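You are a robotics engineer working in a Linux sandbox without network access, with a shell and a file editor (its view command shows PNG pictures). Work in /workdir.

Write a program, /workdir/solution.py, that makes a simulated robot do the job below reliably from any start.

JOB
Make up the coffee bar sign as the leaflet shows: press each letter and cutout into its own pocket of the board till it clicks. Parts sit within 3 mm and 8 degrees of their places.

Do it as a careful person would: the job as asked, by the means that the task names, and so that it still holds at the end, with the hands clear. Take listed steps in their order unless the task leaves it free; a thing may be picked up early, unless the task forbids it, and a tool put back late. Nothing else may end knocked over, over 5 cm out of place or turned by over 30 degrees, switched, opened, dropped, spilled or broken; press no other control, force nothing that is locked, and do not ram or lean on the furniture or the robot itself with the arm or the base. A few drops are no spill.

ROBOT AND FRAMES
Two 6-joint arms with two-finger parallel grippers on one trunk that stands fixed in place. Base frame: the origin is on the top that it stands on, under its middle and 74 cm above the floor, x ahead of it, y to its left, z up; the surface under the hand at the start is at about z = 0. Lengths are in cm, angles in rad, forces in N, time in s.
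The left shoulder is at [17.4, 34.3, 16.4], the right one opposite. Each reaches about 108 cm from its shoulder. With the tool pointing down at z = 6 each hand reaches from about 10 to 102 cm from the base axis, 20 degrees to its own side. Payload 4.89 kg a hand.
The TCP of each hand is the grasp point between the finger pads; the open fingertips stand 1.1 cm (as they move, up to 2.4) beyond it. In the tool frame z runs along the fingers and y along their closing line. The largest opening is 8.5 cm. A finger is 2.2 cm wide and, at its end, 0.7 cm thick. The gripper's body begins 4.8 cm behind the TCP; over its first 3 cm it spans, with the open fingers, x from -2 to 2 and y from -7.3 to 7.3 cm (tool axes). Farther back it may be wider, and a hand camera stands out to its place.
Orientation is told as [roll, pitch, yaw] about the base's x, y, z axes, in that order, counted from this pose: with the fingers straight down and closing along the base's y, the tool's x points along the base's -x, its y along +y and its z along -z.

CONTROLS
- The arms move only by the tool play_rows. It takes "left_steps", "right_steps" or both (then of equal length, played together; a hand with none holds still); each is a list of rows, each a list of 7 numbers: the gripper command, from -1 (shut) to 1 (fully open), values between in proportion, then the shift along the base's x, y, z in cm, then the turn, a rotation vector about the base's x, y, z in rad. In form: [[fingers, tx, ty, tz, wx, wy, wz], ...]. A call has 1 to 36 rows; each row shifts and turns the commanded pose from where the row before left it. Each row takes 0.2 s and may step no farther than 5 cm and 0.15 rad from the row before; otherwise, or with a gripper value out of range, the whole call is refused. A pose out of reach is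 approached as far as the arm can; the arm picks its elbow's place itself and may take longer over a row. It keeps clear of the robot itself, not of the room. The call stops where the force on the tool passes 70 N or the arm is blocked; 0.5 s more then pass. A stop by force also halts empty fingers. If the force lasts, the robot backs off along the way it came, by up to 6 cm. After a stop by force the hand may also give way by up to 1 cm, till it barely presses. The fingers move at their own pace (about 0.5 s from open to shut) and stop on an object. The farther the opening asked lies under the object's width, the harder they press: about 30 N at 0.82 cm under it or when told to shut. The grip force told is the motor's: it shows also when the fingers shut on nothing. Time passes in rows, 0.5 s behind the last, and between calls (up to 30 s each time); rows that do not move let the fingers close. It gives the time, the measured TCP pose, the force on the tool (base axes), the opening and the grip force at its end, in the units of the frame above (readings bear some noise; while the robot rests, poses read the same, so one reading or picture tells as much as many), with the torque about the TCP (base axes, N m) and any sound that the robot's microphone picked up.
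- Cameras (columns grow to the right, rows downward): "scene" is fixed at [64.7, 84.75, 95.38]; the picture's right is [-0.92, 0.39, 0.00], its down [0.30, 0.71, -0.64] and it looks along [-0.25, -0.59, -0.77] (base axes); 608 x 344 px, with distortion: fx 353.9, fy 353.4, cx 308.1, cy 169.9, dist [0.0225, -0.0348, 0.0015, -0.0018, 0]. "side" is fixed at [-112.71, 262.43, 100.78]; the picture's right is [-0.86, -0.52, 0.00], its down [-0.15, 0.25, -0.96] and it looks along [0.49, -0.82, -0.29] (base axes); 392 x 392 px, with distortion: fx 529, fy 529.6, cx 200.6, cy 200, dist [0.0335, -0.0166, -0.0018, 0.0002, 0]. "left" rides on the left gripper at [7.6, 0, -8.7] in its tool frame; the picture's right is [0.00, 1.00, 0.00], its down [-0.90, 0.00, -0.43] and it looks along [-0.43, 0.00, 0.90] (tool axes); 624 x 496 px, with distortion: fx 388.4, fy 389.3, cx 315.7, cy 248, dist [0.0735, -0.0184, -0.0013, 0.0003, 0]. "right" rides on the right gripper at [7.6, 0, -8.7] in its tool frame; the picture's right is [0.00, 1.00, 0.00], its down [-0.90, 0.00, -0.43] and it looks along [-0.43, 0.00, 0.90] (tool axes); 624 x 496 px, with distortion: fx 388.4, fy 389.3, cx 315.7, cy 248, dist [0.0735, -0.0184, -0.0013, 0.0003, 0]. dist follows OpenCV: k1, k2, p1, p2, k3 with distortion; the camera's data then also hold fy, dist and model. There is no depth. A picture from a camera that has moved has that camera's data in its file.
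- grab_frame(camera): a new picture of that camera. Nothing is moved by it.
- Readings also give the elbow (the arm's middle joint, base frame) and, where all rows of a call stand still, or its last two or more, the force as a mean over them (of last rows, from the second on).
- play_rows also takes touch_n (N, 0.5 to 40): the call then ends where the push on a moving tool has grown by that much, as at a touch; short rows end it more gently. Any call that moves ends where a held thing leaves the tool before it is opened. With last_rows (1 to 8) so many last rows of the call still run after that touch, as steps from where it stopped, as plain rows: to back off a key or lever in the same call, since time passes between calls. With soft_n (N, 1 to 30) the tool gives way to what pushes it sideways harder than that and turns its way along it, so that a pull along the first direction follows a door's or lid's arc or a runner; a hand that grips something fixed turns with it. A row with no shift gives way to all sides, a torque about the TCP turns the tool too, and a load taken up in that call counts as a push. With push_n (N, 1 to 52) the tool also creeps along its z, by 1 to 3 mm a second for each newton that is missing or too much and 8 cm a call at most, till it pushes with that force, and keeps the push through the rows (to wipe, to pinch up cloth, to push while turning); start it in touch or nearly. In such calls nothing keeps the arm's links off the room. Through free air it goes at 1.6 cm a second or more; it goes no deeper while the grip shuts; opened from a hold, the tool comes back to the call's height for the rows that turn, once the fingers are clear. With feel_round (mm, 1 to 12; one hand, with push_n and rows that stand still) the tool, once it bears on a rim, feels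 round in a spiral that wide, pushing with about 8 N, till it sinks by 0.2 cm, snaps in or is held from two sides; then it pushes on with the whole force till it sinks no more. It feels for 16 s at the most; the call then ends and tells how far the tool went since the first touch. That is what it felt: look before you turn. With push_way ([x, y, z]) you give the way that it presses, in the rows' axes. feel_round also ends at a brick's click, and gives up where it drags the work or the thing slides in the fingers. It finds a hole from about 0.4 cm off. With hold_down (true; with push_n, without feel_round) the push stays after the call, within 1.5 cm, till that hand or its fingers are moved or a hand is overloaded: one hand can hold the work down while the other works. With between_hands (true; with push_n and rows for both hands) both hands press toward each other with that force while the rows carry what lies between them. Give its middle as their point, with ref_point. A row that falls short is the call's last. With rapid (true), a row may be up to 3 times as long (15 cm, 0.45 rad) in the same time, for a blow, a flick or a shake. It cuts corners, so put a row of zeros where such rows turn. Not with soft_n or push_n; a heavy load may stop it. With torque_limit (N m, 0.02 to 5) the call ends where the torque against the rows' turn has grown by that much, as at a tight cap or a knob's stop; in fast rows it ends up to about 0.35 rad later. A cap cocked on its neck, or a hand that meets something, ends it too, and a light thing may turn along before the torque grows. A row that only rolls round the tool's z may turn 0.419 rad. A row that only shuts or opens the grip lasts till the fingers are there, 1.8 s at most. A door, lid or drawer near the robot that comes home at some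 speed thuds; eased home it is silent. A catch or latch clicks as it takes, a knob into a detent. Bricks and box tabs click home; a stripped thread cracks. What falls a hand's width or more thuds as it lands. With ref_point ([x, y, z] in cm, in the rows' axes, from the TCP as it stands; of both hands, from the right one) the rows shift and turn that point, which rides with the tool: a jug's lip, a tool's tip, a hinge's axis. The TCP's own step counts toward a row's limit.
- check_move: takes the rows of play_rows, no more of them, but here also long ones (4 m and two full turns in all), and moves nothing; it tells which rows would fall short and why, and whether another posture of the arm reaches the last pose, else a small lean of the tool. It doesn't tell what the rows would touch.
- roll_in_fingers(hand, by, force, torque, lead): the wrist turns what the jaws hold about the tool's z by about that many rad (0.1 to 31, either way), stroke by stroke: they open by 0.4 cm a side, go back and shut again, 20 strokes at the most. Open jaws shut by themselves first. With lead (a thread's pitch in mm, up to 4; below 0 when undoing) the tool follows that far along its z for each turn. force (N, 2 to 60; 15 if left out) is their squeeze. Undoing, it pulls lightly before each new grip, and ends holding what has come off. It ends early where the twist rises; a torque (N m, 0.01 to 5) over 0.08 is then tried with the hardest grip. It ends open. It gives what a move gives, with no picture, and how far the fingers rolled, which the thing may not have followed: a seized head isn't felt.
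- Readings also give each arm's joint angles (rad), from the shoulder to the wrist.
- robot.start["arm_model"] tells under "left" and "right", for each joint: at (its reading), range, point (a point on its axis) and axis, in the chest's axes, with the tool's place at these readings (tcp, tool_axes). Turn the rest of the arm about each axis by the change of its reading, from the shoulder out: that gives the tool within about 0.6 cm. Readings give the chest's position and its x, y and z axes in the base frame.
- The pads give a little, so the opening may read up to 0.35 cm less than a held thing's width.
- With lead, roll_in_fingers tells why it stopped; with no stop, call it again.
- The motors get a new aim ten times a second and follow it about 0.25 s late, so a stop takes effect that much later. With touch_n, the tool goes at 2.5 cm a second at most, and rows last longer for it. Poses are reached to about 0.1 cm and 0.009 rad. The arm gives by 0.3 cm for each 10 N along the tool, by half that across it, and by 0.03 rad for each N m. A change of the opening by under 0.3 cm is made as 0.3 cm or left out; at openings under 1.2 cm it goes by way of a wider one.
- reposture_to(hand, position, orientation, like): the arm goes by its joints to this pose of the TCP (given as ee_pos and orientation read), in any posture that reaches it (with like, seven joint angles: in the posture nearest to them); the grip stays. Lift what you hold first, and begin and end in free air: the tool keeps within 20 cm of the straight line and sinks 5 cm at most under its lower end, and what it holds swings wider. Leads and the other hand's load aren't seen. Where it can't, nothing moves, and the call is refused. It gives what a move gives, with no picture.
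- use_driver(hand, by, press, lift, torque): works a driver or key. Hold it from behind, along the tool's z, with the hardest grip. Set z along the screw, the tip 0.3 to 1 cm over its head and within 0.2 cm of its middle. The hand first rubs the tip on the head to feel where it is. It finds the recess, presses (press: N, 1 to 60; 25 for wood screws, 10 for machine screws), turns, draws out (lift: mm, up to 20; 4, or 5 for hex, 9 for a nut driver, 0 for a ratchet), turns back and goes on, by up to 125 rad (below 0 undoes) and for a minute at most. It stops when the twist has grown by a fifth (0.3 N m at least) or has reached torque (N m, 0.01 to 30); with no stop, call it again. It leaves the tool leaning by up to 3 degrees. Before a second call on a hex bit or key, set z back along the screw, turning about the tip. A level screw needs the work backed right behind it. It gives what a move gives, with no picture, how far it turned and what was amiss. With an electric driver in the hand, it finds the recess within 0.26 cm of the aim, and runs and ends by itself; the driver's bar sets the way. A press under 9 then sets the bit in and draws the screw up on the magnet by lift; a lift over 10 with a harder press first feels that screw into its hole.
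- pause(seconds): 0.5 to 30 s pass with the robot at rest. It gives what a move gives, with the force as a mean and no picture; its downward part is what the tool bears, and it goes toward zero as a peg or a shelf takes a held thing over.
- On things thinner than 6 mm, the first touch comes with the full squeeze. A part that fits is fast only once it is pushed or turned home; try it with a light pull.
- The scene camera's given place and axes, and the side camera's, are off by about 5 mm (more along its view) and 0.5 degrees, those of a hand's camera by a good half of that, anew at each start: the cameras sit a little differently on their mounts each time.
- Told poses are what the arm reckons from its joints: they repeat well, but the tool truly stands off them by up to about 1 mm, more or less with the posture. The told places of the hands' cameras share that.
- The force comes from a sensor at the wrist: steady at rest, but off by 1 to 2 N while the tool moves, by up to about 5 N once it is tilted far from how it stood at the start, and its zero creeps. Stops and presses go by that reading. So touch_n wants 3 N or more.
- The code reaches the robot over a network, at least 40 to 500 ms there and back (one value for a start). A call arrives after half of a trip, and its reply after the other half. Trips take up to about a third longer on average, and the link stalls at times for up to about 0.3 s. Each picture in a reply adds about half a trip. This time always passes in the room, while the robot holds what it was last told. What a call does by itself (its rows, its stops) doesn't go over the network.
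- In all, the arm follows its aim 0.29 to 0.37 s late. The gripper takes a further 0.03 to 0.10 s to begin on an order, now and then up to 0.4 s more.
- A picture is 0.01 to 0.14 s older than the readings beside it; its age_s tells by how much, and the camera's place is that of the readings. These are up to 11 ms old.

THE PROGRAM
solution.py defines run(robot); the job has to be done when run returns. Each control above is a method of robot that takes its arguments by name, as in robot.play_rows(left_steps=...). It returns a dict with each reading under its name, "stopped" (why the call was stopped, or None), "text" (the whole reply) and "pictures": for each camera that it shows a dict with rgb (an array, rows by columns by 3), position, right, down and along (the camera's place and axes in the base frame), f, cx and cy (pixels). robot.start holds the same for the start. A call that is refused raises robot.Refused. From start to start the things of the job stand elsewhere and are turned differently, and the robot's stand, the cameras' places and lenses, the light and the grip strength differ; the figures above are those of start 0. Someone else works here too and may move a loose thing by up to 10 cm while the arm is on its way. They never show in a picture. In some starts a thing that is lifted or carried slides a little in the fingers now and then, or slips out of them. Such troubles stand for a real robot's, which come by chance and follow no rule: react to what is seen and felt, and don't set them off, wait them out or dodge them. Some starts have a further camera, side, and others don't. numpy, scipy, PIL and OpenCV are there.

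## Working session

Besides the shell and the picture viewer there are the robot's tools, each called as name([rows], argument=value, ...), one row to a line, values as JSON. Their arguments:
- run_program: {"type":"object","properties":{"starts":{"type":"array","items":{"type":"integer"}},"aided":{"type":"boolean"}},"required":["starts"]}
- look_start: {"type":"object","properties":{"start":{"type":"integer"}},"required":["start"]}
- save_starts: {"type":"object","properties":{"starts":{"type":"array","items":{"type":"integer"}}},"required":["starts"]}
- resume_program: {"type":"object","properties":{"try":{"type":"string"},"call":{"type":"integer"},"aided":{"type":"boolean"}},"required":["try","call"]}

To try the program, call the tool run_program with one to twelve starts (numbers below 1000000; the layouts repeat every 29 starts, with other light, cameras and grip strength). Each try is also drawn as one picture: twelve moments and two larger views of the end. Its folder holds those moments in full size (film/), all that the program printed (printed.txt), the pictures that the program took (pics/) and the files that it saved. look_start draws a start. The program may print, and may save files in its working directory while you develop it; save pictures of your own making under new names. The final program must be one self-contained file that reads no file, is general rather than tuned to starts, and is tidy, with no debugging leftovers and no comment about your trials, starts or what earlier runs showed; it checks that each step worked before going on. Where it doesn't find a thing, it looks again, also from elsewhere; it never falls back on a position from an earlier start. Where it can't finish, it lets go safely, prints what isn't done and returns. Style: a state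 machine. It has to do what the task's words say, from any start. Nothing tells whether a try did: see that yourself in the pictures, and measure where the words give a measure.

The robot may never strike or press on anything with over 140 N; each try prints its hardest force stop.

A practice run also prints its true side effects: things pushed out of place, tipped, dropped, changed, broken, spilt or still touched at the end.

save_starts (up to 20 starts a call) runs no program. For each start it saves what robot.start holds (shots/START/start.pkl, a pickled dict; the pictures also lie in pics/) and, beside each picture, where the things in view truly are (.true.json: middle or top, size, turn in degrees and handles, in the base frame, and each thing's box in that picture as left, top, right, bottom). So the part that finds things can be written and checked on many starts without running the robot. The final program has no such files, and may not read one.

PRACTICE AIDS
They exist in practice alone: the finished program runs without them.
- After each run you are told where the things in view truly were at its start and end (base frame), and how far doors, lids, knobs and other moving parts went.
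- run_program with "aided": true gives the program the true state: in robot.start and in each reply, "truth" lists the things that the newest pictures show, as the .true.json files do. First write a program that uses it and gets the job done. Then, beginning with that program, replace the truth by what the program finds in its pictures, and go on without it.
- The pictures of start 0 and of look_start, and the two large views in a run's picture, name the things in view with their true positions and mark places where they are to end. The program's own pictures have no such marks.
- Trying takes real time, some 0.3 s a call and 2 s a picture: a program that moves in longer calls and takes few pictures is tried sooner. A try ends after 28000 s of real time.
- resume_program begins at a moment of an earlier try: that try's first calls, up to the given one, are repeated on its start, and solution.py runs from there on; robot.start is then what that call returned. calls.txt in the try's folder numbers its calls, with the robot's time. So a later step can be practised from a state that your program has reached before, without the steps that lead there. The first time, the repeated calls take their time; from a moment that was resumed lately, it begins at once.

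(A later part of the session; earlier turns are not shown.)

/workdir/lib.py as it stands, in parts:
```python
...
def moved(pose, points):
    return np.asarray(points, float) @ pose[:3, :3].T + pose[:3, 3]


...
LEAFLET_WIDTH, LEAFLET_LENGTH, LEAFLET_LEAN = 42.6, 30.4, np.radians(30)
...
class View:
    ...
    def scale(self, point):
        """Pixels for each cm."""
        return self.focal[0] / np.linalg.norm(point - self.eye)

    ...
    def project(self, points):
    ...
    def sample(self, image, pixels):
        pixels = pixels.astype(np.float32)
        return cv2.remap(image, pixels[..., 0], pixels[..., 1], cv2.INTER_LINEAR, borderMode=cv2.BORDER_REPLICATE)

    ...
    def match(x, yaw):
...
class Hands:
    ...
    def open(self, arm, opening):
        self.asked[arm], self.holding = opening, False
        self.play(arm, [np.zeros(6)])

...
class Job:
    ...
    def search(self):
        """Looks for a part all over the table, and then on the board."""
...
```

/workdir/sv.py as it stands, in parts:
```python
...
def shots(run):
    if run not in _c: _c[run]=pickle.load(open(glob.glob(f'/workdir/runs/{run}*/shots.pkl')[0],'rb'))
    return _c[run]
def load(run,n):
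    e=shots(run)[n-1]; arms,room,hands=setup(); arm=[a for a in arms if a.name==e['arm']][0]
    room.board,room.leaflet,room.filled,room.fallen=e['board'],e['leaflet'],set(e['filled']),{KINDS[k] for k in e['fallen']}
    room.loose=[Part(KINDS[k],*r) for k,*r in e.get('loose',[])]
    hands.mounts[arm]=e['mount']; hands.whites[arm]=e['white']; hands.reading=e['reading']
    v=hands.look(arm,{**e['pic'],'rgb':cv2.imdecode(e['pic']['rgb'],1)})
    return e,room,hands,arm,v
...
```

```bash
cd /workdir && cat src/p8_plan.py
```

```text
# ---------------------------------------------------------------- choosing grasps

LOOK_HEIGHT = 7.0               # above its grasp, the hand stops to look at a part
TILTS = (0, 15, 35, 45, 55)     # degrees about the closing line
WIDE, NARROW = 1.8, 0.8         # how far beyond a part's width the fingers open
TIP_GAP = 0.27                  # left under the fingertips


class Grasp:
    """The tool's pose in a part's frame, with the width between the pads."""

    def __init__(self, tool, width, cost):
        self.tool, self.width, self.cost = tool, width, cost


class Move:
    """One pick and place. Without a pocket the part is only set down, to be taken anew."""

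    def __init__(self, arm, part, grasp, opening, goal, pocket=None):
        self.arm, self.part, self.grasp, self.opening, self.goal, self.pocket = arm, part, grasp, opening, goal, pocket
        self.pick = part.pose @ grasp.tool


def tip_height(tool, width):
    """Of the lowest corner of the fingertips."""
    x, y, z, height = np.moveaxis(tool[..., 2, :], -1, 0)
    return height + fingertip(width) * z - 1.1 * np.abs(x) - width / 2 * np.abs(y)


def tilt_of(tool):
    return np.degrees(np.arccos(np.clip(-tool[2, 2], -1, 1)))


def can_rest(tool):
    """Whether a held part can be left on the table with the tool turned like this."""
    return abs(tool[2, 1]) < 0.15 and tool[2, 2] < -0.5


def grasps(kind, pose, tilts, floor=0.0, rest=None, rises=(0, 0.2)):
    """The ways to take a part that lies at a pose, and that also allow to set it down as `rest` if given."""
    found, corners = {}, moved(pose, kind.corners)
    tilts = sorted({sign * tilt for tilt in np.radians(tilts) for sign in (1, -1)})
    for (number, (axis, centre, width)), turn in itertools.product(enumerate(kind.grips), kind.symmetries):
        closing, point = pose[:3, :3] @ turn[:3, :3] @ axis, moved(pose @ turn, centre)
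        if abs(closing[2]) > 0.6 or rest is not None and abs(rest[2, :3] @ turn[:3, :3] @ axis) > 0.15:
            continue
        up = unit(UP - closing[2] * closing)
        top = (corners @ up).max()
        point = point - up * (max(point @ up - top + 0.95, 0) + 0.05)
        for y, tilt in itertools.product((closing, -closing), tilts):
            z = -np.cos(tilt) * up + np.sin(tilt) * np.cross(up, y)
            tool = pose_of(point - fingertip(width) * z)
            tool[:3, :3] = np.c_[np.cross(y, z), y, z]
            cost = 8 * number + 0.015 * tilt_of(tool) ** 2
            if rest is not None:
                there = rest @ inverse(pose) @ tool
                if not can_rest(there):
                    continue
                tool = pose @ inverse(rest) @ shifted(there, max(TIP_GAP - tip_height(there, width), 0) * UP)
                cost += 0.015 * tilt_of(there) ** 2
            needed = max(floor + TIP_GAP - tip_height(tool, width), 0) / up[2]
            overlap = top - moved(tool, fingertip(width) * UP) @ up + 1.1 * abs(np.sin(tilt))
            for rise in needed + np.array(rises):
                if overlap - rise > 0.3:
                    grasp = Grasp(inverse(pose) @ shifted(tool, rise * up), width,
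                                  cost + 10 * rise + 40 * max(0.9 - overlap + rise, 0))
                    found.setdefault(tuple(grasp.tool.round(2).flat), grasp)
    return list(found.values())


class Planner:
    def __init__(self, room):
        self.room = room
        self.used_spots = []

    def spare(self, arm, tools, width, opening, but, top=LOOK_HEIGHT, least=0.0):
        """For each tool pose the room to spare on the way down to it and as the fingers shut; exact if over `least`."""
        spare = np.where(tools[:, 2, 2] < -0.5, 1.0, -10.0)
        for rise, wide in ((0, opening), (top, opening), (0, width), (1.2, opening), (top / 2, opening)):
            free = spare > least
            if free.any():
                postures = arm.posture(raised(tools[free], rise))
                spare[free] = np.minimum(spare[free], self.room.clearance(arm, postures, wide, but=but))
        return spare

    def usable(self, arm, pose, options, beyond, but, top=LOOK_HEIGHT, least=0.0):
        """{grasp: room to spare} of those grasps that are free with the part at this pose."""
        free = {}
        for width in sorted({grasp.width for grasp in options}):
            alike = [grasp for grasp in options if grasp.width == width]
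            tools = np.array([pose @ grasp.tool for grasp in alike])
            spare = self.spare(arm, tools, width, min(width + beyond, FULL_OPENING), but, top, least)
            free.update((grasp, room) for grasp, room in zip(alike, spare) if room > least)
        return free

    def seatings(self, pocket):
        """(arm, grasp) with which a part can be pressed into a pocket, the tool as upright as can be."""
        seat = seat_pose(self.room.board, pocket)
        for tilts in (TILTS[:1], TILTS[1:2], TILTS[2:3], TILTS[3:]):
            options = grasps(POCKETS[pocket][0], seat, tilts, BOARD_SIZE[2])
            found = [(arm, grasp) for arm in self.room.arms
                     for grasp in self.usable(arm, seat, options, NARROW, None, 3.5)]
            if found:
                least = min(grasp.cost for _, grasp in found)
                return [(arm, grasp) for arm, grasp in found if grasp.cost < least + 4]
        return []

    def picks(self, arm, part, options, but):
        """(grasp, opening) for those grasps with which the arm can take the part."""
        wide = self.usable(arm, part.pose, options, WIDE, but)
        narrow = self.usable(arm, part.pose, [grasp for grasp in options if grasp not in wide], NARROW, but)
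        return ([(grasp, min(grasp.width + WIDE, FULL_OPENING)) for grasp in wide]
                + [(grasp, grasp.width + NARROW) for grasp in narrow])

    def insertions(self, part, pocket, seatings, but):
        """The moves that bring a part straight into its pocket."""
        moves, seat = [], seat_pose(self.room.board, pocket)
        for turn, arm in itertools.product(part.turns(), self.room.arms):
            if (part.pose @ turn)[2, 2] > 0.8:
                options = [Grasp(turn @ grasp.tool, grasp.width, grasp.cost) for a, grasp in seatings if a is arm]
                moves += [Move(arm, part, grasp, opening, seat @ inverse(turn), pocket)
                          for grasp, opening in self.picks(arm, part, options, but)]
        return moves

    def spots(self, part, but):
        """Bare places on the table, the handiest first."""
        room = self.room
        cells = np.array([(x, room.board[1, 3] + y, 0) for x in range(12, 56, 3) for y in range(-45, 46, 3)])
        things = room.low_things(but) + room.tall_things()
        free = np.min([(moved(inverse(pose), cells + UP) @ body.planes[:, :3].T + body.planes[:, 3]).max(1)
                       for body, pose in things], 0) - part.kind.radius
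        foot = np.min([np.linalg.norm(cells - arm.base, axis=1) for arm in room.arms], 0)
        cost = (np.linalg.norm(cells - part.pose[:3, 3], axis=1) + np.linalg.norm(cells - room.board[:3, 3], axis=1)
                - 6 * np.minimum(free, 8) + 3 * np.maximum(30 - foot, 0))
        chosen = []
        for i in np.argsort(cost):
            taken = chosen + self.used_spots[-3:]
            if free[i] > 2 and foot[i] > 15 and all(np.linalg.norm(cells[i] - spot) > 5 for spot in taken):
                chosen.append(cells[i])
        return chosen

    def set_downs(self, arm, part, picks, rest, spot, but):
        """The moves with these (grasp, opening) that leave the part on a spot, lying as `rest`."""
        goals = [flat_pose(*spot, yaw) @ rest for yaw in np.arange(12) * np.pi / 6]
        moves = []
        for width in sorted({grasp.width for grasp, _ in picks}):
            alike = [Move(arm, part, grasp, opening, goal)
                     for grasp, opening in picks if grasp.width == width for goal in goals]
            tools = np.array([move.goal @ move.grasp.tool for move in alike])
            moves += itertools.compress(alike, self.spare(arm, tools, width, width + NARROW, but) > 0.05)
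        return moves

    def transfers(self, part, flips, now, but):
        """Moves that set a part down elsewhere, so many flips from face up, the handiest first."""
        kind = part.kind
        if flips == part.flips():
            rests = kind.rests_near(part.pose)[:1]
        else:
            rests = ([rest for rest in kind.alike(kind.usual_rests) if part.at(rest).flips() == flips]
                     or [rest for rest in kind.all_rests if part.at(rest).flips() == flips])
        ways = []
        for rest in rests:
            options = grasps(kind, part.pose, TILTS, rest=rest)
            for arm in self.room.arms:
                picks = sorted(self.picks(arm, part, options, but), key=lambda pick: pick[0].cost)
                ways.append((arm, picks[:6], rest))
        for spot in self.spots(part, but)[:12]:
            moves = [move for arm, picks, rest in ways for move in self.set_downs(arm, part, picks, rest, spot, but)]
            goals = []
            for move in sorted(moves, key=lambda move: self.cost(move, now)):
                if not any(kind.gap(move.goal, goal)[1] < 0.8 for goal in goals):
                    goals.append(move.goal)
                    yield move

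    def cost(self, move, now):
        arm, second = move.arm, self.room.other(move.arm)
        pick, place = arm.posture(move.pick), arm.posture(move.goal @ move.grasp.tool)
        rows = row_count(now[arm], pick) + row_count(pick, place) + row_count(now[second], second.parked)
        return (move.grasp.cost + 0.3 * rows + 12 * (move.opening < move.grasp.width + 1)
                + 30 * (1 - min(move.part.quality, 0.7)))

    def first_move(self, part, pocket, seatings, now, steps, but):
        """The first of so many moves that bring a part into its pocket, or None."""
        if steps == 1:
            return min(self.insertions(part, pocket, seatings, but), key=lambda m: self.cost(m, now), default=None)
        for flips in range(max(part.flips() - 1, 0), min(part.flips(), steps - 2) + 1):
            for move in itertools.islice(self.transfers(part, flips, now, but), 40 if steps == 2 else 5):
                if self.first_move(part.at(move.goal), pocket, seatings, now, steps - 1, but):
                    return move
        return None

    def plan(self, pocket, parts, now):
        """The best next move towards filling a pocket with one of these parts, or None.
        A stray, which does not lie flat on the table, is taken out of the way first."""
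        seatings = self.seatings(pocket)
        if not seatings:
            return None
        strays = [part for part in parts if not part.on_table()]
        for steps in range(1, 0 if strays else 5):
            moves = [self.first_move(part, pocket, seatings, now, steps, part) for part in parts]
            if any(moves):
                return min(filter(None, moves), key=lambda move: self.cost(move, now))
        return next(filter(None, (self.retrieval(part, now) for part in strays or parts)), None)

    def aside(self, arm, part, grasp, opening, now):
        """A move with this grasp that leaves the part on a bare spot, turned as little as can be; or None."""
        spots = self.spots(part, part)[:12]
        for rest in part.kind.rests_near(part.pose):
            if can_rest(rest @ grasp.tool):
                lift = max(TIP_GAP - tip_height(rest @ grasp.tool, grasp.width), 0)
                for spot in spots:
                    moves = self.set_downs(arm, part, [(grasp, opening)], rest, spot + lift * UP, part)
                    if moves:
                        return min(moves, key=lambda move: self.cost(move, now))
        return None

    def retrieval(self, part, now):
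        """A move that takes a part out from wherever it lies, by what the fingers can reach of it; or None."""
        options = grasps(part.kind, part.pose, TILTS[:4], rises=np.arange(0, 2.1, 0.2))
        ranked = [(grasp.cost + 150 * max(0.15 - spare, 0) + 25 * (WIDE - beyond) ** 2, arm, grasp, beyond)
                  for arm, beyond in itertools.product(self.room.arms, (1.4, NARROW, 0.5))
                  for grasp, spare in self.usable(arm, part.pose, options, beyond, part, least=-0.3).items()]
        ranked.sort(key=lambda entry: entry[0])
        moves = (self.aside(arm, part, grasp, grasp.width + beyond, now) for _, arm, grasp, beyond in ranked[:30])
        return next(filter(None, moves), None)

    def pressings(self, pocket, now):
        """(arm, tool pose, opening) with which both fingertips rest on a part in its pocket, the handiest first."""
        kind, seat = POCKETS[pocket][0], seat_pose(self.room.board, pocket)
        found = []
        for grasp, arm in itertools.product(grasps(kind, seat, TILTS[:4], rises=[0]), self.room.arms):
            opening, tool = max(grasp.width - 1.8, 0.1), seat @ grasp.tool
            middle = np.r_[moved(tool, fingertip(grasp.width) * UP)[:2], seat[2, 3] + THICK / 2]
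            tool = shifted(tool, middle - moved(tool, (-1.1 * np.sign(tool[2, 0].round(2)), 0, fingertip(opening))))
            postures = arm.posture(np.array([raised(tool, rise) for rise in (0.3, 2)]))
            if self.room.clearance(arm, postures, opening).min() > 0:
                found.append((grasp.cost + 0.3 * row_count(now[arm], postures[1]), arm, tool, opening))
        return [entry[1:] for entry in sorted(found, key=lambda entry: entry[0])]
```

```bash
cd /workdir && cat src/p9_job.py
```

```text
# ---------------------------------------------------------------- the job

MAX_SETBACKS = 9                # for one pocket, before it is left empty
PRESS, HARD_PRESS = 22.0, 40.0  # on a held part, and with the fingertips
# Where a part is tried, in cm along the tool's x and y, while it comes down on its pocket's rim.
PROBES = ([(0, 0), (0.2, 0), (-0.2, 0), (0, 0)] + [(x, y) for x in (0.1, -0.1) for y in (0.18, -0.18)]
          + [(0.4, 0), (-0.4, 0), (0, 0.36), (0, -0.36)])


class Job:
    """The state machine. Each state is a method that returns the next one."""

    def __init__(self, robot):
        self.refused = robot.Refused
        self.room = Room([Arm(name, robot.start["arm_model"][name]) for name in ("left", "right")],
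                         [picture["position"] for name, picture in robot.start["pictures"].items()
                          if name not in ("left", "right")])
        self.hands = Hands(robot, self.room)
        self.homes = self.hands.postures()
        self.scout = Scout(self.room)
        self.planner = Planner(self.room)
        self.arm = self.room.arms[0]
        self.calibrated = set()
        self.setbacks = np.zeros(len(POCKETS), int)
        self.reasons = {}       # pocket: what last went wrong with it
        self.pocket = 0
        self.move = None
        self.held = None        # the held part's pose in the tool frame
        self.pushed = False     # whether it has been pushed on since that was measured
        self.target = None      # the tool's pose that seats it
        self.in_sight = []      # the parts in the picture taken from where the hand now stands
        self.lost = None        # the part that is being looked for, where it last was
        self.pressed = None     # the part that did not click when it was pressed last
        self.looks = 0          # at a part, since the last grasp
        self.set_downs = 0      # for this pocket, since the last setback
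        self.inspections = 0

    def run(self):
        state = self.survey
        while state is not None:
            try:
                state = state()
            except Slipped:
                state = self.lost_hold
            except (Trouble, self.refused) as trouble:
                state = self.after_trouble(state, trouble)
        self.report()

    @property
    def kind(self):
        return POCKETS[self.pocket][0]

    @property
    def seat(self):
        return seat_pose(self.room.board, self.pocket)

    def candidates(self):
        return [part for part in self.room.loose if part.kind is self.kind]

    def setback(self, reason):
        self.setbacks[self.pocket] += 1
        self.reasons[self.pocket] = reason
        self.set_downs = 0

    def after_trouble(self, state, trouble):
        self.setback(str(trouble))
        if state == self.finish:
            return None
        if self.setbacks.max() > 3 * MAX_SETBACKS:
            return self.finish
        if self.held is not None:
            give_up = state == self.put_aside or self.setbacks[self.pocket] > MAX_SETBACKS + 2
            return self.let_go if give_up else self.put_aside
        if self.room.leaflet is None:
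            return self.survey if self.setbacks.max() < 3 else self.finish
        return self.choose

    # ---- looking

    def note(self, view):
        room = self.room
        self.scout.note(view)
        found = note_parts(view, room)
        room.right_wall = min([room.right_wall] + [part.pose[1, 3] - 26 for part in found if part.quality > 0.6])
        return found

    def look_round(self):
        """A picture from above of whatever the scout wants most."""
        for self.arm, posture in self.scout.best_views(self.hands.postures()):
            return self.hands.go_look(self.arm, posture)
        raise Trouble("there is no free place to look from")

    def looks_at(self, point, distance, count, slant=0.0, arms=None):
        """Pictures of a point from different sides."""
        for arm in arms or (self.arm, self.room.other(self.arm)):
            postures = self.scout.views_of(arm, point, distance, self.hands.posture(arm), slant)
            for posture in itertools.islice(postures, count):
                self.arm, count = arm, count - 1
                yield self.hands.go_look(arm, posture)

    def registered(self, view):
        """The view, its camera's place corrected by the board if that is in sight."""
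        board, share, count = fit_board(view, self.room, self.room.board, KNOWN_BOARD)
        if share > 0.5 and count > 60:
            view.camera = self.room.board @ inverse(board) @ view.camera
        return view

    def survey(self):
        """Finds the board and the leaflet from high above, and then the parts."""
        room, hands = self.room, self.hands
        balls = room.arms[1].balls(hands.posture(room.arms[1]))
        room.right_wall = min(room.right_wall, (balls[:, 1] - balls[:, 3]).min() - 1)
        for arm in room.arms:
            hands.rise(arm, Scout.HIGH + 2 - hands.pose(arm)[2, 3])
        self.scout.want(np.array([32, 0]), 40)
        views = []
        while room.board is None:
            if len(views) == 10:
                raise Trouble("the board was not found")
            views.append(self.look_round())
            room.board = find_board(views[-1], room)
        middle = room.board[1, 3]
        room.right_wall = min(room.right_wall, middle - 70)
        for aside in (0, 15, -15):
            views += self.looks_at(np.array([60, middle + aside, 10]), 46, 1)
            leaflet, score = find_leaflet(views[-4:])
            if score > 0.38:
                break
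        else:
            raise Trouble("the leaflet was not found")
        room.leaflet = leaflet
        self.scout.want(room.board[:3, 3], 45)
        for view in views:
            view.hide(LEAFLET, leaflet)
            self.note(view)
        for _ in range(9):
            sure = [part.kind for part in room.loose if part.quality > 0.55]
            if all(sure.count(kind) >= room.missing(kind) for kind in KINDS.values()):
                break
            self.note(self.look_round())
        return self.choose

    def calibrate(self):
        """Finds out how the hand's camera sits, from the board as seen from several sides."""
        room, arm, sightings = self.room, self.move.arm, []
        for view in self.looks_at(room.board[:3, 3], 27, 5, arms=[arm]):
            pose, share, count = max((fit_board(view, room, shifted(room.board, (x, y, 0)), ROUGH_BOARD)
                                      for x in (-0.7, 0, 0.7) for y in (-0.7, 0, 0.7)), key=lambda fit: fit[1])
            if share > 0.6 and count > 100:
                sightings.append((view.told, inverse(view.camera) @ pose))
            if len(sightings) == 3:
                break
        if len(sightings) < 2:
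            return self.find_board_again
        self.hands.mounts[arm], room.board = fit_mount(sightings, room.board)
        self.calibrated.add(arm)
        return self.approach

    def find_board_again(self):
        self.setback("the board was not where it had been")
        for view in self.looks_at(self.room.board[:3, 3], 42, 4):
            board = find_board(view, self.room)
            if board is not None:
                self.room.board = board
                return self.choose
        raise Trouble("the board was not found")

    def locate(self):
        """Looks for a part near where it last was: from above and, unless it lies flat, from all round."""
        room, lost = self.room, self.lost
        place, colour, self.lost = np.r_[lost.pose[:2, 3], THICK], lost.kind.colour, None
        room.fallen.add(lost.kind)
        before = [part for part in room.loose if part.kind.colour == colour]
        for view in map(self.registered, self.looks_at(place, 30, 2)):
            fresh = [part for part in self.note(view) if part.kind.colour == colour
                     and all(old.kind is not part.kind or gap(old.pose, part.pose)[0] > 2 for old in before)]
            for part in fresh:
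                if part.kind is lost.kind and part.quality > 0.7:
                    part.succeed(lost)
                    return self.approach
                room.loose.remove(part)
            seen = stray_place([view], [stray_votes(view, room, colour)], room, place, 14)
            if seen is not None:
                place = seen
                break
        views = list(map(self.registered, self.looks_at(place, 22, 4, slant=-0.3)))
        votes = [stray_votes(view, room, colour) for view in views]
        place = stray_place(views, votes, room, place, 8)
        part = None if place is None else find_stray(views, votes, lost.kind, place)
        if part is not None and part.quality > 0.3:
            part.succeed(lost)
            room.loose.append(part)
        return self.approach

    def search(self):
        """Looks for a part all over the table, and then on the board."""
        room, middle = self.room, self.room.board[:3, 3]
        self.scout.want(middle, 40)
        for number in range(14):
            if number == 4:
                room.fallen.add(self.kind)
            self.note(self.look_round())
            if self.candidates():
                return self.approach
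        views = list(map(self.registered, self.looks_at(middle, 36, 3)))
        place = stray_place(views, [stray_votes(view, room, self.kind.colour) for view in views], room, middle, 22)
        if place is not None:
            self.lost = Part(self.kind, pose_of(place))
        self.setbacks[self.pocket] += 2
        raise Trouble("the part was not found")

    # ---- fetching a part

    def choose(self):
        """The next pocket in the leaflet's order."""
        waiting = [i for i in range(len(POCKETS)) if i not in self.room.filled and self.setbacks[i] < MAX_SETBACKS]
        if not waiting:
            return self.inspect
        if self.pocket != waiting[0]:
            self.pocket, self.lost, self.set_downs = waiting[0], None, 0
        self.in_sight, self.looks = [], 0
        return self.approach

    def lose_track(self, part, reason):
        """Forgets where a part is, so that it is looked for anew."""
        self.room.loose = [other for other in self.room.loose if other is not part]
        self.lost = part
        raise Trouble(reason)

    def approach(self):
        """Goes above a part and looks, till the picture shows the part below the hand."""
        hands, parts = self.hands, self.candidates()
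        if self.lost is not None:
            return self.locate
        if not parts:
            return self.search
        if any(part.sits_at(self.seat) and part.flips() == 0 and part is not self.pressed for part in parts):
            return self.press_home
        move = self.move = self.planner.plan(self.pocket, parts, hands.postures())
        if move is None:
            self.lose_track(parts[-1], "no hand can bring the part to its pocket")
        if move.arm not in self.calibrated:
            return self.calibrate
        part, above = move.part, raised(move.pick, LOOK_HEIGHT)
        distance, angle = gap(hands.pose(move.arm), above)
        if part in self.in_sight and distance < 1.2 and angle < 0.25:
            return self.take
        self.arm = move.arm
        hands.park(self.room.other(self.arm))
        hands.clear(self.arm)
        hands.asked[self.arm] = move.opening
        if not (hands.can_reach(self.arm, move.pick, LOOK_HEIGHT)
                and hands.can_reach(self.arm, move.goal @ move.grasp.tool, 4.5)):
            return self.approach
        self.looks += 1
        if self.looks > 5:
            self.lose_track(part, "the part could not be made out")
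        hands.travel(self.arm, self.arm.posture(above))
        if not part.on_table():
            return self.take
        return self.look_below

    def look_below(self):
        """Measures the part that is to be taken, which may have been moved meanwhile."""
        view, part, count = self.hands.look(self.arm), self.move.part, len(self.candidates())
        self.in_sight = [found for found in self.note(view) if found.quality > 0.5]
        if part in self.room.loose:
            pose, share, _ = fit_part([view], part.kind, part.pose, LYING, NEAR)
            if share < 0.6:
                self.lose_track(part, "the part could not be made out")
            part.pose = part.kind.settled(pose)
            self.in_sight.append(part)
        elif len(self.candidates()) < count:
            self.lost = part
        return self.approach

    def take(self):
        """Sinks round the part, makes sure that it is between the fingers and grips it."""
        hands, arm, move, part = self.hands, self.arm, self.move, self.move.part
        self.in_sight, hands.asked[arm] = [], move.opening
        if hands.play(arm, hands.steps_through(arm, (raised(move.pick, 4), 0.5), (move.pick, 0.5)), touch_n=6):
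            hands.straight(arm, raised(hands.pose(arm), 3))
            self.lose_track(part, "the fingers met something on the way down")
        hands.confirm(arm, move.pick)
        flat = part.on_table()
        if flat:
            pose, share, _ = fit_part([hands.look(arm)], part.kind, part.pose, LYING, NEAR)
            distance, angle = gap(pose, part.pose)
            if share < 0.55 or distance > 0.45 or angle > 0.15:
                return self.approach
            part.pose = pose
        self.room.loose.remove(part)
        tool, self.looks, self.pushed = hands.pose(arm), 0, False
        self.held = inverse(move.grasp.tool)
        self.held[[0, 2], 3] = (inverse(tool) @ part.pose)[[0, 2], 3]
        hands.grip(arm, move.grasp.width)
        if not flat:
            return self.lift_stray
        if not -0.5 < hands.opening(arm) - move.grasp.width < 0.35:
            return self.lost_hold
        tool = hands.pose(arm)
        pose, share, _ = fit_part([hands.look(arm)], part.kind, tool @ self.held, IN_FINGERS, NEAR[1:])
        if share > 0.5:
            self.held = inverse(tool) @ pose
        return self.carry

    def lift_stray(self):
        """Lifts gently a part that lay on the board or leant on something."""
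        hands, arm = self.hands, self.arm
        start = hands.pose(arm)
        if not hands.straight(arm, raised(start, 1.5), 0.1, touch_n=8):
            return self.carry
        hands.straight(arm, start, 0.2)
        return self.lost_hold

    def load(self):
        return moved(self.held, self.kind.corners)

    def carry(self):
        """Brings the part, low above the table, over the place where it is to go."""
        goal = self.move.goal
        rise = self.room.travel_height() + 0.3 - self.move.part.at(goal).heights()[0]
        self.hands.travel(self.arm, self.arm.posture(shifted(goal @ self.move.grasp.tool, rise * UP)), self.load())
        return self.set_down if self.move.pocket is None else self.align

    def lower(self, tool):
        """Sinks to a tool pose, then on till the held part rests on something."""
        hands, arm = self.hands, self.arm
        tool = shifted(tool, -moved(tool, self.load())[:, 2].min() * UP)
        hands.play(arm, hands.steps_through(arm, (shifted(tool, 0.9 * UP), 0.4), (shifted(tool, -0.4 * UP), 0.1)),
                   touch_n=4)
        hands.unload(arm)

    def set_down(self):
        """Leaves the part on the table, so that it can be taken in a better way."""
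        hands, arm, move = self.hands, self.arm, self.move
        self.planner.used_spots.append(move.goal[:3, 3] * (1, 1, 0))
        self.lower(move.goal @ move.grasp.tool)
        self.room.loose.append(move.part.at(self.kind.settled(hands.pose(arm) @ self.held)))
        self.held = None
        hands.open(arm, hands.opening(arm) + NARROW + 0.1)
        hands.clear(arm)
        self.set_downs += 1
        if self.set_downs > 4:
            raise Trouble("no grasp was found that suits the pocket")
        return self.approach

    # ---- seating it

    def align(self):
        """Measures the part and the board in one picture and works out where the tool has to go."""
        room, hands, arm, width = self.room, self.hands, self.arm, self.move.grasp.width
        view, tool = hands.look(arm), hands.pose(arm)
        pose = fit_held(view, self.kind, tool, self.held, self.pushed)
        if pose is None or abs(hands.opening(arm) - width + 0.1) > 0.45:
            raise Trouble("the part has turned in the fingers")
        self.held, self.pushed = inverse(tool) @ pose, False
        view.hide(self.kind, pose)
        board, share, count = fit_board(view, room, room.board, KNOWN_BOARD, NEAR)
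        if share < 0.55 or count < 30:
            self.calibrated.discard(arm)
            raise Trouble("the pocket could not be made out")
        room.board = flat_pose(*board[:2, 3], BOARD.half, yaw_of(board))
        self.target = self.kind.nearest(seat_pose(board, self.pocket), pose) @ inverse(self.held)
        if self.planner.spare(arm, self.target[None], width, width + NARROW, None, 3, -0.2)[0] <= -0.2:
            raise Trouble("the part has slid too far in the fingers")
        return self.insert

    def depth(self):
        """How far the held part reaches into its pocket."""
        return self.target[2, 3] + POCKET_DEPTH - self.hands.pose(self.arm)[2, 3]

    def insert(self):
        """Lowers the part till it sinks into its pocket, and presses till it clicks."""
        hands, arm, rim = self.hands, self.arm, 0.0
        level = shifted(self.target, (hands.pose(arm) - self.target)[2, 3] * UP)
        ready = shifted(self.target, (POCKET_DEPTH + 0.9) * UP)
        if hands.play(arm, hands.steps_through(arm, (level, 0.5), (ready, 0.5)), touch_n=6):
            raise Trouble("something was in the way above the pocket")
        for tries, (x, y) in enumerate(PROBES):
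            aim = shifted(self.target, (x * self.target[:3, 0] + y * self.target[:3, 1]) * (1, 1, 0))
            if tries:
                up = shifted(hands.pose(arm), 0.7 * UP)
                hands.play(arm, hands.steps_through(arm, (up, 0.4), (shifted(aim, (up - aim)[2, 3] * UP), 0.4)))
            # half of the miss is the joints' play, which is gone with the next move
            trim = 0.5 * (aim - hands.pose(arm))[:2, 3]
            sinks = [(0, 0, -0.12, 0, 0, 0)] * round((0.65 - self.depth()) / 0.12)
            hands.play(arm, [(*trim, -0.2, 0, 0, 0)] + sinks, touch_n=4)
            if hands.clicked or self.depth() > rim + 0.12:
                return self.press
            rim = min(rim, self.depth())
        return self.withdraw

    def press(self):
        hands, arm = self.hands, self.arm
        if not hands.clicked:
            hands.press(arm, PRESS)
        hands.unload(arm)
        self.pushed = True
        return self.release if hands.clicked or self.depth() > 0.3 else self.withdraw

    def withdraw(self):
        self.setback("the part did not go into its pocket")
        self.hands.clear(self.arm, self.load())
        return self.align if self.setbacks[self.pocket] % 2 else self.put_aside

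    def release(self):
        """Lets go of the part in its pocket; one that has not clicked is looked at and pressed again."""
        room, hands, arm = self.room, self.hands, self.arm
        part, self.held = self.move.part.at(self.seat), None
        hands.open(arm, self.move.grasp.width + NARROW)
        hands.clear(arm)
        if hands.clicked:
            room.filled.add(self.pocket)
            return self.choose
        room.loose.append(part)
        if not is_seated(hands.look(arm), room.board, self.pocket, 0.3):
            self.lose_track(part, "the part did not go into its pocket")
        return self.press_home

    def press_on(self, pocket):
        """Presses with the fingertips on the part in a pocket; returns how far it then stands proud."""
        hands = self.hands
        for self.arm, tool, opening in self.planner.pressings(pocket, hands.postures())[:1]:
            hands.park(self.room.other(self.arm))
            hands.clear(self.arm)
            hands.asked[self.arm] = opening
            hands.travel(self.arm, self.arm.posture(raised(tool, 2)))
            hands.clicked = False
            hands.straight(self.arm, raised(tool, -0.4), 0.15, touch_n=4)
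            hands.press(self.arm, HARD_PRESS)
            hands.unload(self.arm)
            proud = hands.pose(self.arm)[2, 3] - tool[2, 3]
            hands.rise(self.arm, 2)
            return proud
        raise Trouble("no hand can press the part home")

    def press_home(self):
        """Presses a part that lies loose in its pocket. If it does not click there, it is face down."""
        room = self.room
        part = self.pressed = next(part for part in self.candidates() if part.sits_at(self.seat))
        proud = self.press_on(self.pocket)
        if self.hands.clicked:
            room.loose.remove(part)
            room.filled.add(self.pocket)
            return self.choose
        if abs(proud) > 0.3:
            self.lose_track(part, "the part did not click")
        part.pose, part.face_known = self.seat @ (self.kind.mirrors + self.kind.turns)[0], True
        raise Trouble("the part did not click")

    # ---- mishaps

    def lost_hold(self):
        """The fingers hold nothing, or hold the part askew: they open, and the part is looked for."""
        hands, arm = self.hands, self.arm
        if hands.clicked:
            return self.release
        self.lost, self.held = self.move.part.at(hands.pose(arm) @ self.held), None
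        hands.open(arm, max(hands.opening(arm), self.move.grasp.width) + 0.6)
        hands.straight(arm, raised(hands.pose(arm), 3))
        raise Trouble("the part slipped from the fingers")

    def put_aside(self):
        hands, arm = self.hands, self.arm
        hands.clear(arm, self.load())
        part, grasp = self.move.part.at(hands.pose(arm) @ self.held), Grasp(inverse(self.held), hands.opening(arm), 0)
        move = self.planner.aside(arm, part, grasp, self.move.opening, hands.postures())
        if move is None:
            raise Trouble("there is no free place for the part")
        self.move = move
        self.room.fallen.add(self.kind)
        return self.carry

    def let_go(self):
        """Lowers the part where it is, till it rests on something."""
        self.lower(self.hands.pose(self.arm))
        return self.lost_hold

    # ---- the end

    def inspect(self):
        """Looks the sign over, and presses again on any part that looks odd or may have come loose."""
        room, pops = self.room, self.hands.pops
        self.inspections += 1
        if self.inspections > 4 or not room.filled:
            return self.finish
        doubtful = set(room.filled)
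        for view in map(self.registered, self.looks_at(room.board[:3, 3], 32, 4)):
            doubtful -= {i for i in doubtful if is_seated(view, room.board, i)}
            if not doubtful:
                break
        for self.pocket in sorted(room.filled):
            if self.pocket in doubtful or any(np.linalg.norm((self.seat[:3, 3] - pop)[:2]) < 7 for pop in pops):
                if abs(self.press_on(self.pocket)) > 0.3:
                    room.filled.remove(self.pocket)
                    self.lose_track(Part(self.kind, self.seat), "the part has left its pocket")
        return self.finish

    def finish(self):
        """Takes both hands clear, back to where they began if the way is free."""
        for arm in (self.arm, self.room.other(self.arm)):
            self.hands.clear(arm)
            home = self.room.leaflet is not None and self.hands.way_to(arm, self.homes[arm])
            self.hands.travel(arm, self.homes[arm] if home else arm.parked)
        return None

    def report(self):
        for i, (kind, _, _) in enumerate(POCKETS):
            if i not in self.room.filled:
                print(f"Not done: the {kind.name} of pocket {i + 1}; {self.reasons.get(i, 'its turn never came')}.")
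        print(f"{len(self.room.filled)} of {len(POCKETS)} parts are seated.")


def run(robot):
    Job(robot).run()
```

```bash
cd /workdir && cat src/dev_probe.py; ls runs; ls runs/017*; cat runs/017*/printed.txt | cut -c1-400 | head -40; cat dv.py t_y.py t_held.py; cat ed.py
```

```text
def run(robot):
    import pickle
    model = pickle.load(open('/workdir/shots/3/start.pkl', 'rb'))['arm_model']
    arms = [Arm(n, model[n]) for n in ('left', 'right')]; room = Room(arms, []); h = Hands(robot, room); a = arms[0]
    h.asked[a] = 4.3; base = shifted(h.pose(a), (0.03, 0, -0.1)); z0 = base[2, 3] - 0.78
    for mode in ({}, {'soft_n': 2}):
      for x, y in [(0, 0), (0.1, 0), (-0.1, 0), (-0.2, 0), (-0.3, 0), (0, 0.1), (0, 0.2), (0, -0.1), (-0.13, 0.1), (-0.13, 0.2), (-0.13, -0.1), (0.2, 0)]:
        aim = shifted(base, (x, y, 0))
        h.play(a, h.steps_through(a, (shifted(h.pose(a), (0, 0, base[2, 3] - h.pose(a)[2, 3])), 0.4), (aim, 0.4)))
        f0 = np.array(h.reading['left_force']); trim = 0.5 * (aim - h.pose(a))[:2, 3]
        h.play(a, [(*trim, -0.2, 0, 0, 0)] + [(0, 0, -0.12, 0, 0, 0)] * 12, touch_n=4)
        s = f'{x} {y}: at {np.round((h.pose(a) - base)[:2, 3], 2)} depth {z0 - h.pose(a)[2, 3]:.2f}'
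        h.play(a, [np.zeros(6)] * 6, push_n=8, push_way=[0, 0, -1], **mode)
        print(s, f'pushed {np.round((h.pose(a) - base)[:2, 3], 2)} {z0 - h.pose(a)[2, 3]:.2f}', np.round(h.reading['left_force'] - f0, 1), h.reading['left_opening'], h.reading.get('heard') or '')
003_start3
004_start21
005_start3
006_start3
009_start116
009_start117
009_start119
009_start126
009_start127
009_start133
010_start119
011_start119
012_start119
013_start119
014_start116
014_start126
014_start127
014_start133
015_start127
016_start126
016_start127
017_start127
calls.txt
film
film.png
printed.txt
solution.py
0 0: at [0.01 0.01] depth 0.13 pushed [ 0.01 -0.01] 0.14 [-1.6  0.9  6.6] 5.61 
0.1 0: at [ 0.09 -0.06] depth 0.13 pushed [ 0.1  -0.08] 0.13 [-1.   0.9  7.3] 5.61 
-0.1 0: at [-0.1  0. ] depth 0.14 pushed [-0.1  -0.01] 0.14 [-1.3  1.5  7.7] 5.61 
-0.2 0: at [-0.22  0.04] depth 0.14 pushed [-0.22  0.01] 0.15 [-1.8  1.4  7.4] 5.61 
-0.3 0: at [-0.33 -0.03] depth 0.12 pushed [-0.32 -0.05] 0.12 [-1.5  1.2  7.6] 5.61 
0 0.1: at [0.01 0.14] depth 0.16 pushed [0.01 0.13] 0.16 [-1.4  1.3  7.8] 5.61 
0 0.2: at [0.   0.15] depth 0.15 pushed [0.03 0.16] 0.16 [ 0.   1.4 10. ] 5.61 
0 -0.1: at [-0.01 -0.07] depth 0.16 pushed [ 0.   -0.09] 0.17 [-1.8  1.1  7.6] 5.61 
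-0.13 0.1: at [-0.12  0.1 ] depth 0.18 pushed [-0.11  0.08] 0.19 [-0.9  1.9  7.8] 5.61 
-0.13 0.2: at [-0.15  0.19] depth 0.15 pushed [-0.13  0.17] 0.20 [-0.7  1.8  7.7] 5.61 
-0.13 -0.1: at [-0.14 -0.14] depth 0.18 pushed [-0.13 -0.15] 0.18 [-1.5  1.2  8.5] 5.61 
0.2 0: at [0.2  0.05] depth 0.18 pushed [0.2  0.03] 0.19 [-2.1  0.7  7.7] 5.61 
0 0: at [0.03 0.  ] depth 0.18 pushed [ 0.02 -0.01] 0.18 [2.1 0.  6. ] 5.61 
0.1 0: at [ 0.05 -0.02] depth 0.18 pushed [ 0.05 -0.04] 0.18 [ 1.9 -0.8  6. ] 5.61 
-0.1 0: at [-0.09  0.04] depth 0.18 pushed [-0.09  0.03] 0.18 [1.4 0.4 6.2] 5.61 
-0.2 0: at [-0.28  0.01] depth 0.20 pushed [-0.27  0.02] 0.21 [-0.8 -2.3  6.4] 5.61 
-0.3 0: at [-0.28  0.03] depth 0.19 pushed [-0.28  0.02] 0.19 [1.8 0.  7. ] 5.61 
0 0.1: at [0.   0.12] depth 0.20 pushed [0.  0.1] 0.20 [1.2 0.4 6.7] 5.61 
0 0.2: at [-0.01  0.22] depth 0.68 pushed [0.  0.2] 0.71 [1.4 0.5 7.1] 5.61 
0 -0.1: at [-0.02 -0.03] depth 0.22 pushed [-0.02 -0.05] 0.22 [ 2.  -0.1  6.2] 5.61 
-0.13 0.1: at [-0.13  0.1 ] depth 0.22 pushed [-0.13  0.09] 0.22 [-0.6  1.6  7.7] 5.61 
-0.13 0.2: at [-0.16  0.2 ] depth 0.23 pushed [-0.15  0.18] 0.27 [-0.4  0.6  7.3] 5.61 
-0.13 -0.1: at [-0.11 -0.07] depth 0.23 pushed [-0.12 -0.08] 0.23 [ 1.3 -0.1  5.6] 5.61 
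0.2 0: at [0.2 0. ] depth 0.23 pushed [ 0.18 -0.01] 0.26 [-1.6  1.3  7.2] 5.61 
import pickle,glob,numpy as np,cv2
from lib import *
from mont import mont
from truths import truth
MODEL=pickle.load(open('/workdir/shots/3/start.pkl','rb'))['arm_model']
class R0: start={}
def setup():
    arms=[Arm(n,MODEL[n]) for n in ('left','right')]; room=Room(arms,[]); return arms,room,Hands(R0,room)
def mkview(hands,entry):
    name,pic,reading=entry[:3]; hands.reading=reading
    return hands.look([a for a in hands.room.arms if a.name==name][0],pic)
def bgr(v,mask=True):
    im=v.rgb[...,::-1].copy()
    if mask: cv2.drawContours(im,cv2.findContours(v.hidden,cv2.RETR_LIST,cv2.CHAIN_APPROX_NONE)[0],-1,(0,255,0),1)
    return im
def true_parts(s):
    out=[]
    for t in truth(s):
        n=t['name'].split()
        if n[1]=='board': board=flat_pose(*t['centre'],np.radians(t['yaw'])); continue
        k=KINDS[n[1].upper() if n[2:]==['letter'] else n[0]]
        P=flat_pose(*t['centre'][:2],0,np.radians(t['yaw']))@(k.rests[-1] if t['tilt']>45 else k.rests[0])
        if not any(np.linalg.norm(p.pose[:2,3]-P[:2,3])<1 for p in out): out.append(Part(k,P))
    return board,out
from sv import *
for run in sys.argv[1:]:
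    S=shots(run); out=[]
    for i,e in enumerate(S):
        if e['state']!='align': continue
        g=[x for x in S[:i] if x['state']=='take'][-1]
        e,room,hands,arm,v=load(run,e['n']); k=POCKETS[e['pocket']][0]; tool=hands.pose(arm)
        p=fit_held(v,k,tool,e['held'],False); _,sh,cnt=fit_part([v],k,p,GRIPPED,(3,2),tool[:3,:3])
        eg,_,hg,_,vg=load(run,g['n']); _,shg,cg=fit_part([vg],k,hg.pose(arm)@e['held'],GRIPPED,(3,2),hg.pose(arm)[:3,:3])
        a=step_between(g['held'],e['held']); b=step_between(g['held'],inverse(tool)@p)
        print(run[-3:],e['n'],k.name.ljust(6),arm.name[0],'op',g['reading'][arm.name+'_opening'],e['reading'][arm.name+'_opening'],'grip',a[[0,1,2,5]].round(2),'align',b[[0,1,2,5]].round(2),f'{shg:.2f} {cg:.0f} | {sh:.2f} {cnt:.0f}')
from sv import *
import time
for run in ['014_start116','014_start126','014_start127','014_start133']:
    out=[]
    for e in shots(run):
        if e['state']!='align': continue
        e,room,hands,arm,v=load(run,e['n']); k=POCKETS[e['pocket']][0]; tool=hands.pose(arm)
        t=time.time(); p=fit_held(v,k,tool,e['held'],False); t=time.time()-t
        d=None if p is None else step_between(e['held'],inverse(tool)@p)
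        out.append(f"{e['n']}{k.name[:2]}:"+('None' if d is None else f"{d[0]:.2f},{d[1]:.2f},{d[2]:.2f},{d[4]:.2f}"))
    print(run,' '.join(out),round(t,2))
def sub(f, old, new, count=1):
    f = '/workdir/src/' + f; s = open(f).read()
    assert s.count(old) >= 1, (f, old[:60])
    if count == 1: assert s.count(old) == 1, (f, old[:60], s.count(old))
    open(f, 'w').write(s.replace(old, new))
def between(f, a, b, new):
    f = '/workdir/src/' + f; s = open(f).read(); i = s.index(a); j = s.index(b, i) if b else len(s)
    open(f, 'w').write(s[:i] + new + s[j:])
```

```bash
cd /workdir && ls v | head -50; ls -la v/*leaf* 2>/dev/null; ls runs/016_start127 runs/016_start127/pics | head -20; grep -n "look #\|leaflet" runs/016_start127/log.txt | head
```

```text
a.png
b.png
c.png
lay.png
m0.png
m1.png
m2.png
see.png
runs/016_start127:
calls.txt
film
film.png
log.txt
pics
printed.txt
shots.pkl
solution.py

runs/016_start127/pics:
000_left.json
000_left.png
000_right.json
000_right.png
000_scene.json
000_scene.png
000_side.json
000_side.png
006_right.json
6:   look #1 right
12:   look #2 right
13:      find_leaflet [54.9, 31.7] -0.25 0.58
18:   look #3 left
24:   look #4 left
35:   look #5 left
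46:   look #6 left
60:   look #7 left
65:   look #8 left
68:   look #9 left
```

```bash
cd /workdir && cat > t_leaf.py <<'E'
from sv import *
# rectify the leaflet from the best views
best=[]
for run in ['016_start127','016_start126','014_start116','014_start133']:
    S=shots(run); L=S[-1]['leaflet']
    for e in S[:12]:
        try: e,room,hands,arm,v=load(run,e['n'])
        except Exception as x: continue
        right,up=np.meshgrid(np.arange(-22,22,0.04),np.arange(31,-1,-0.04))
        P=moved(L,np.stack([up*np.sin(LEAFLET_LEAN),-right,up*np.cos(LEAFLET_LEAN)],-1))
        px=v.project(P); ins=((px>0)&(px<(v.width,v.height))).all(-1).mean()
        best.append((ins*v.scale(P[400,550]),run,e['n'],v.sample(v.rgb,px)[...,::-1]))
best.sort(key=lambda b:-b[0]); print([b[:3] for b in best[:4]])
cv2.imwrite('v/a.png',best[0][3])
E
python t_leaf.py
```

```text
[(np.float64(10.25246093110231), '016_start126', 6), (np.float64(8.889877782840674), '014_start133', 2), (np.float64(7.579964238624511), '016_start126', 2), (np.float64(7.565176929744183), '016_start127', 2)]
```

View /workdir/v/a.png

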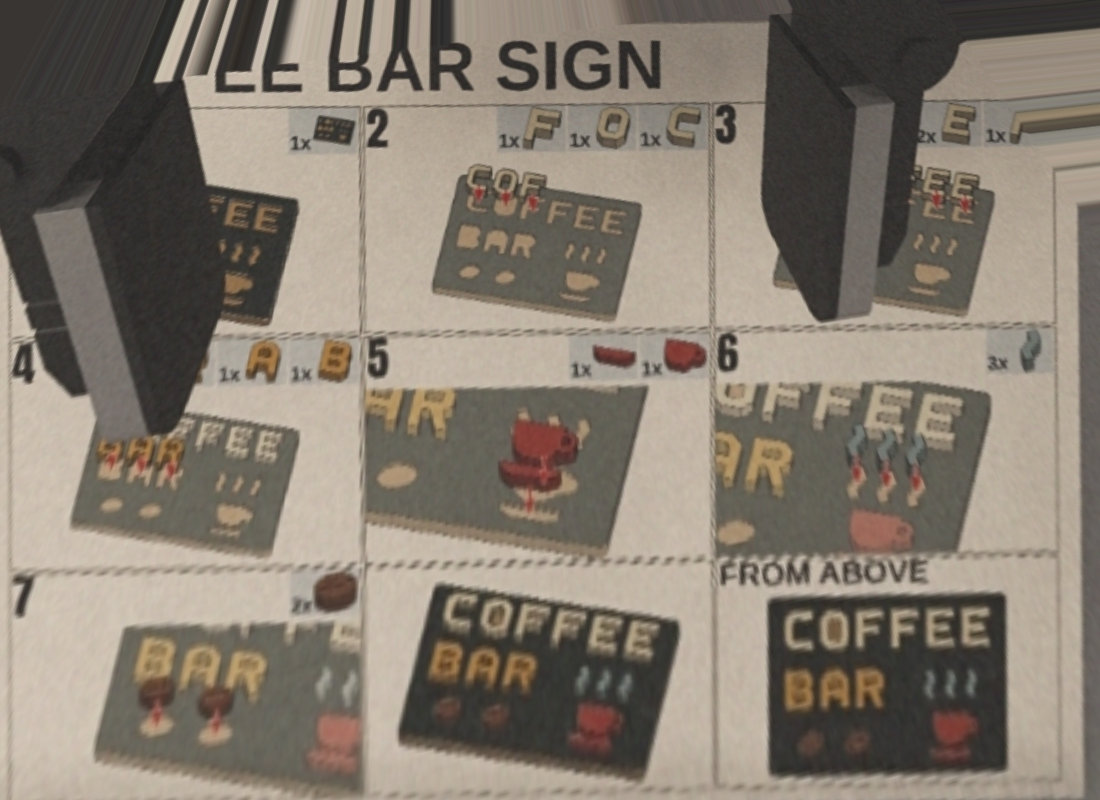

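```bash
cd /workdir && cat > t_depth.py <<'E'
import re,sys,glob
for run in sys.argv[1:]:
    L=open(glob.glob(f'/workdir/runs/{run}*/log.txt')[0]).read().split('\n'); out=[]; cur=None
    for l in L:
        m=re.match(r'(\w+) \[(\d+) (\w+)\]',l)
        if m:
            st=m[1]
            if st=='insert': out.append(f'\n{run[-3:]} {m[3]:6}')
            continue
        m=re.search(r"play . n=\d+ (\{.*?\})? .*F=\[(.*?)\] op=(\S+) off \[(.*?)\]",l)
        if m and m[1] and "'touch_n': 6" not in m[1]:
            off=[float(x) for x in m[4].split(',')]; F=float(m[2].split(',')[2])
            out.append(f" {'P' if 'push' in m[1] else 'T'}({off[0]:+.2f},{off[1]:+.2f}) d={0.5-off[2]:.2f} F{F:.0f}{' SNAP' if 'snap' in l else ''}")
    print(''.join(out))
E
python t_depth.py 016_start126 016_start127
```

```text
126 C      T(-0.02,-0.02) d=0.36 F1 P(-0.01,-0.00) d=0.51 F21 SNAP
126 O      T(+0.12,-0.02) d=0.40 F2 P(+0.10,-0.00) d=0.67 F21 SNAP
126 F      T(+0.03,+0.02) d=0.23 F0 P(+0.09,+0.01) d=0.82 F20 SNAP
126 F      T(+0.02,+0.01) d=0.41 F1 P(+0.06,+0.01) d=0.84 F19 SNAP
126 E      T(+0.03,-0.03) d=0.42 F1 P(+0.05,-0.01) d=0.64 F21 SNAP
126 E      T(+0.01,+0.00) d=0.39 F0 P(-0.01,+0.00) d=0.68 F20 SNAP
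126 B      T(+0.04,+0.05) d=0.28 F-1 P(+0.05,+0.02) d=0.90 F21 SNAP
126 A      T(-0.06,+0.03) d=0.24 F-1 P(+0.06,+0.04) d=1.06 F17 SNAP
126 R      T(+0.03,-0.01) d=0.25 F-1 P(+0.10,+0.01) d=0.90 F20 SNAP
126 cup    T(+0.01,+0.00) d=0.18 F-0 P(+0.10,+0.02) d=0.72 F21 SNAP
126 saucer T(+0.04,+0.01) d=0.35 F-0 P(+0.01,-0.01) d=1.17 F2
126 saucer T(+0.08,-0.03) d=0.05 F0 T(+0.02,-0.22) d=0.05 F0 T(-0.03,+0.26) d=0.07 F0 T(-0.01,-0.05) d=0.10 F0 T(-0.16,-0.05) d=0.10 F0 T(+0.19,-0.09) d=0.07 F-0 T(-0.19,+0.07) d=0.11 F0 T(+0.24,+0.06) d=0.08 F-0 T(-0.02,-0.40) d=0.03 F-0 T(+0.03,+0.42) d=0.05 F0 T(-0.37,+0.02) d=0.10 F0 T(+0.41,-0.01) d=0.04 F0
126 saucer T(+0.03,-0.04) d=-0.04 F-0 T(+0.02,-0.16) d=-0.04 F0 T(+0.01,+0.17) d=0.01 F-0 T(-0.01,+0.02) d=0.46 F-0 P(-0.01,+0.03) d=0.95 F20
126 saucer T(+0.01,-0.01) d=0.22 F-0 P(+0.07,-0.01) d=0.97 F18
126 steam  T(+0.06,-0.01) d=0.42 F0 P(+0.13,+0.02) d=0.99 F17 SNAP
126 steam  T(+0.05,+0.01) d=0.45 F0 P(+0.12,+0.02) d=1.07 F16 SNAP
126 bean   T(-0.02,-0.04) d=0.40 F0 P(+0.07,+0.01) d=0.79 F22 SNAP
126 bean   T(-0.02,-0.03) d=0.15 F0 P(+0.02,+0.00) d=0.80 F18 SNAP

127 C      T(+0.03,-0.04) d=0.17 F0 P(+0.02,-0.00) d=0.70 F20 SNAP
127 O      T(+0.04,-0.00) d=0.39 F0 P(+0.07,-0.02) d=0.71 F21 SNAP
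127 F      T(+0.05,-0.03) d=0.38 F1 P(+0.07,-0.02) d=0.77 F20 SNAP
127 F      T(+0.04,-0.00) d=0.38 F2 P(+0.09,+0.01) d=0.70 F19 SNAP
127 E      T(+0.03,+0.00) d=0.37 F1 P(+0.01,-0.03) d=0.56 F21 SNAP
127 E      T(+0.04,-0.03) d=0.13 F0 P(-0.01,+0.00) d=0.63 F21 SNAP
127 B      T(+0.00,+0.02) d=0.43 F1 P(+0.01,+0.01) d=0.57 F21 SNAP
127 A      T(+0.01,+0.02) d=0.43 F2 P(+0.05,+0.01) d=0.63 F21 SNAP
127 R      T(+0.03,+0.01) d=0.41 F1 P(+0.06,-0.00) d=0.72 F20 SNAP
127 cup    T(+0.01,+0.01) d=0.09 F0 T(+0.21,+0.01) d=0.08 F0 T(-0.17,+0.02) d=0.45 F1 P(-0.14,-0.01) d=0.68 F20 SNAP
127 saucer T(-0.03,-0.00) d=0.12 F1 T(+0.04,-0.21) d=0.14 F1 P(+0.05,-0.31) d=0.80 F16
127 saucer T(+0.01,-0.01) d=0.32 F1 P(+0.02,-0.07) d=0.67 F21
127 steam  T(+0.06,-0.01) d=0.39 F1 P(+0.06,-0.00) d=0.93 F15 SNAP
127 steam  T(+0.01,-0.03) d=0.32 F1 P(+0.09,-0.01) d=0.85 F16 SNAP
127 steam  T(-0.04,+0.00) d=0.39 F1 P(+0.04,+0.00) d=0.94 F18 SNAP
127 bean   T(+0.01,-0.04) d=0.10 F0 T(-0.15,-0.04) d=0.02 F0 T(+0.11,+0.05) d=-0.03 F1 T(-0.02,+0.01) d=0.33 F1 P(+0.01,-0.01) d=0.69 F18 SNAP
127 bean   T(-0.01,-0.02) d=0.42 F1 P(+0.00,-0.02) d=0.77 F18 SNAP
```

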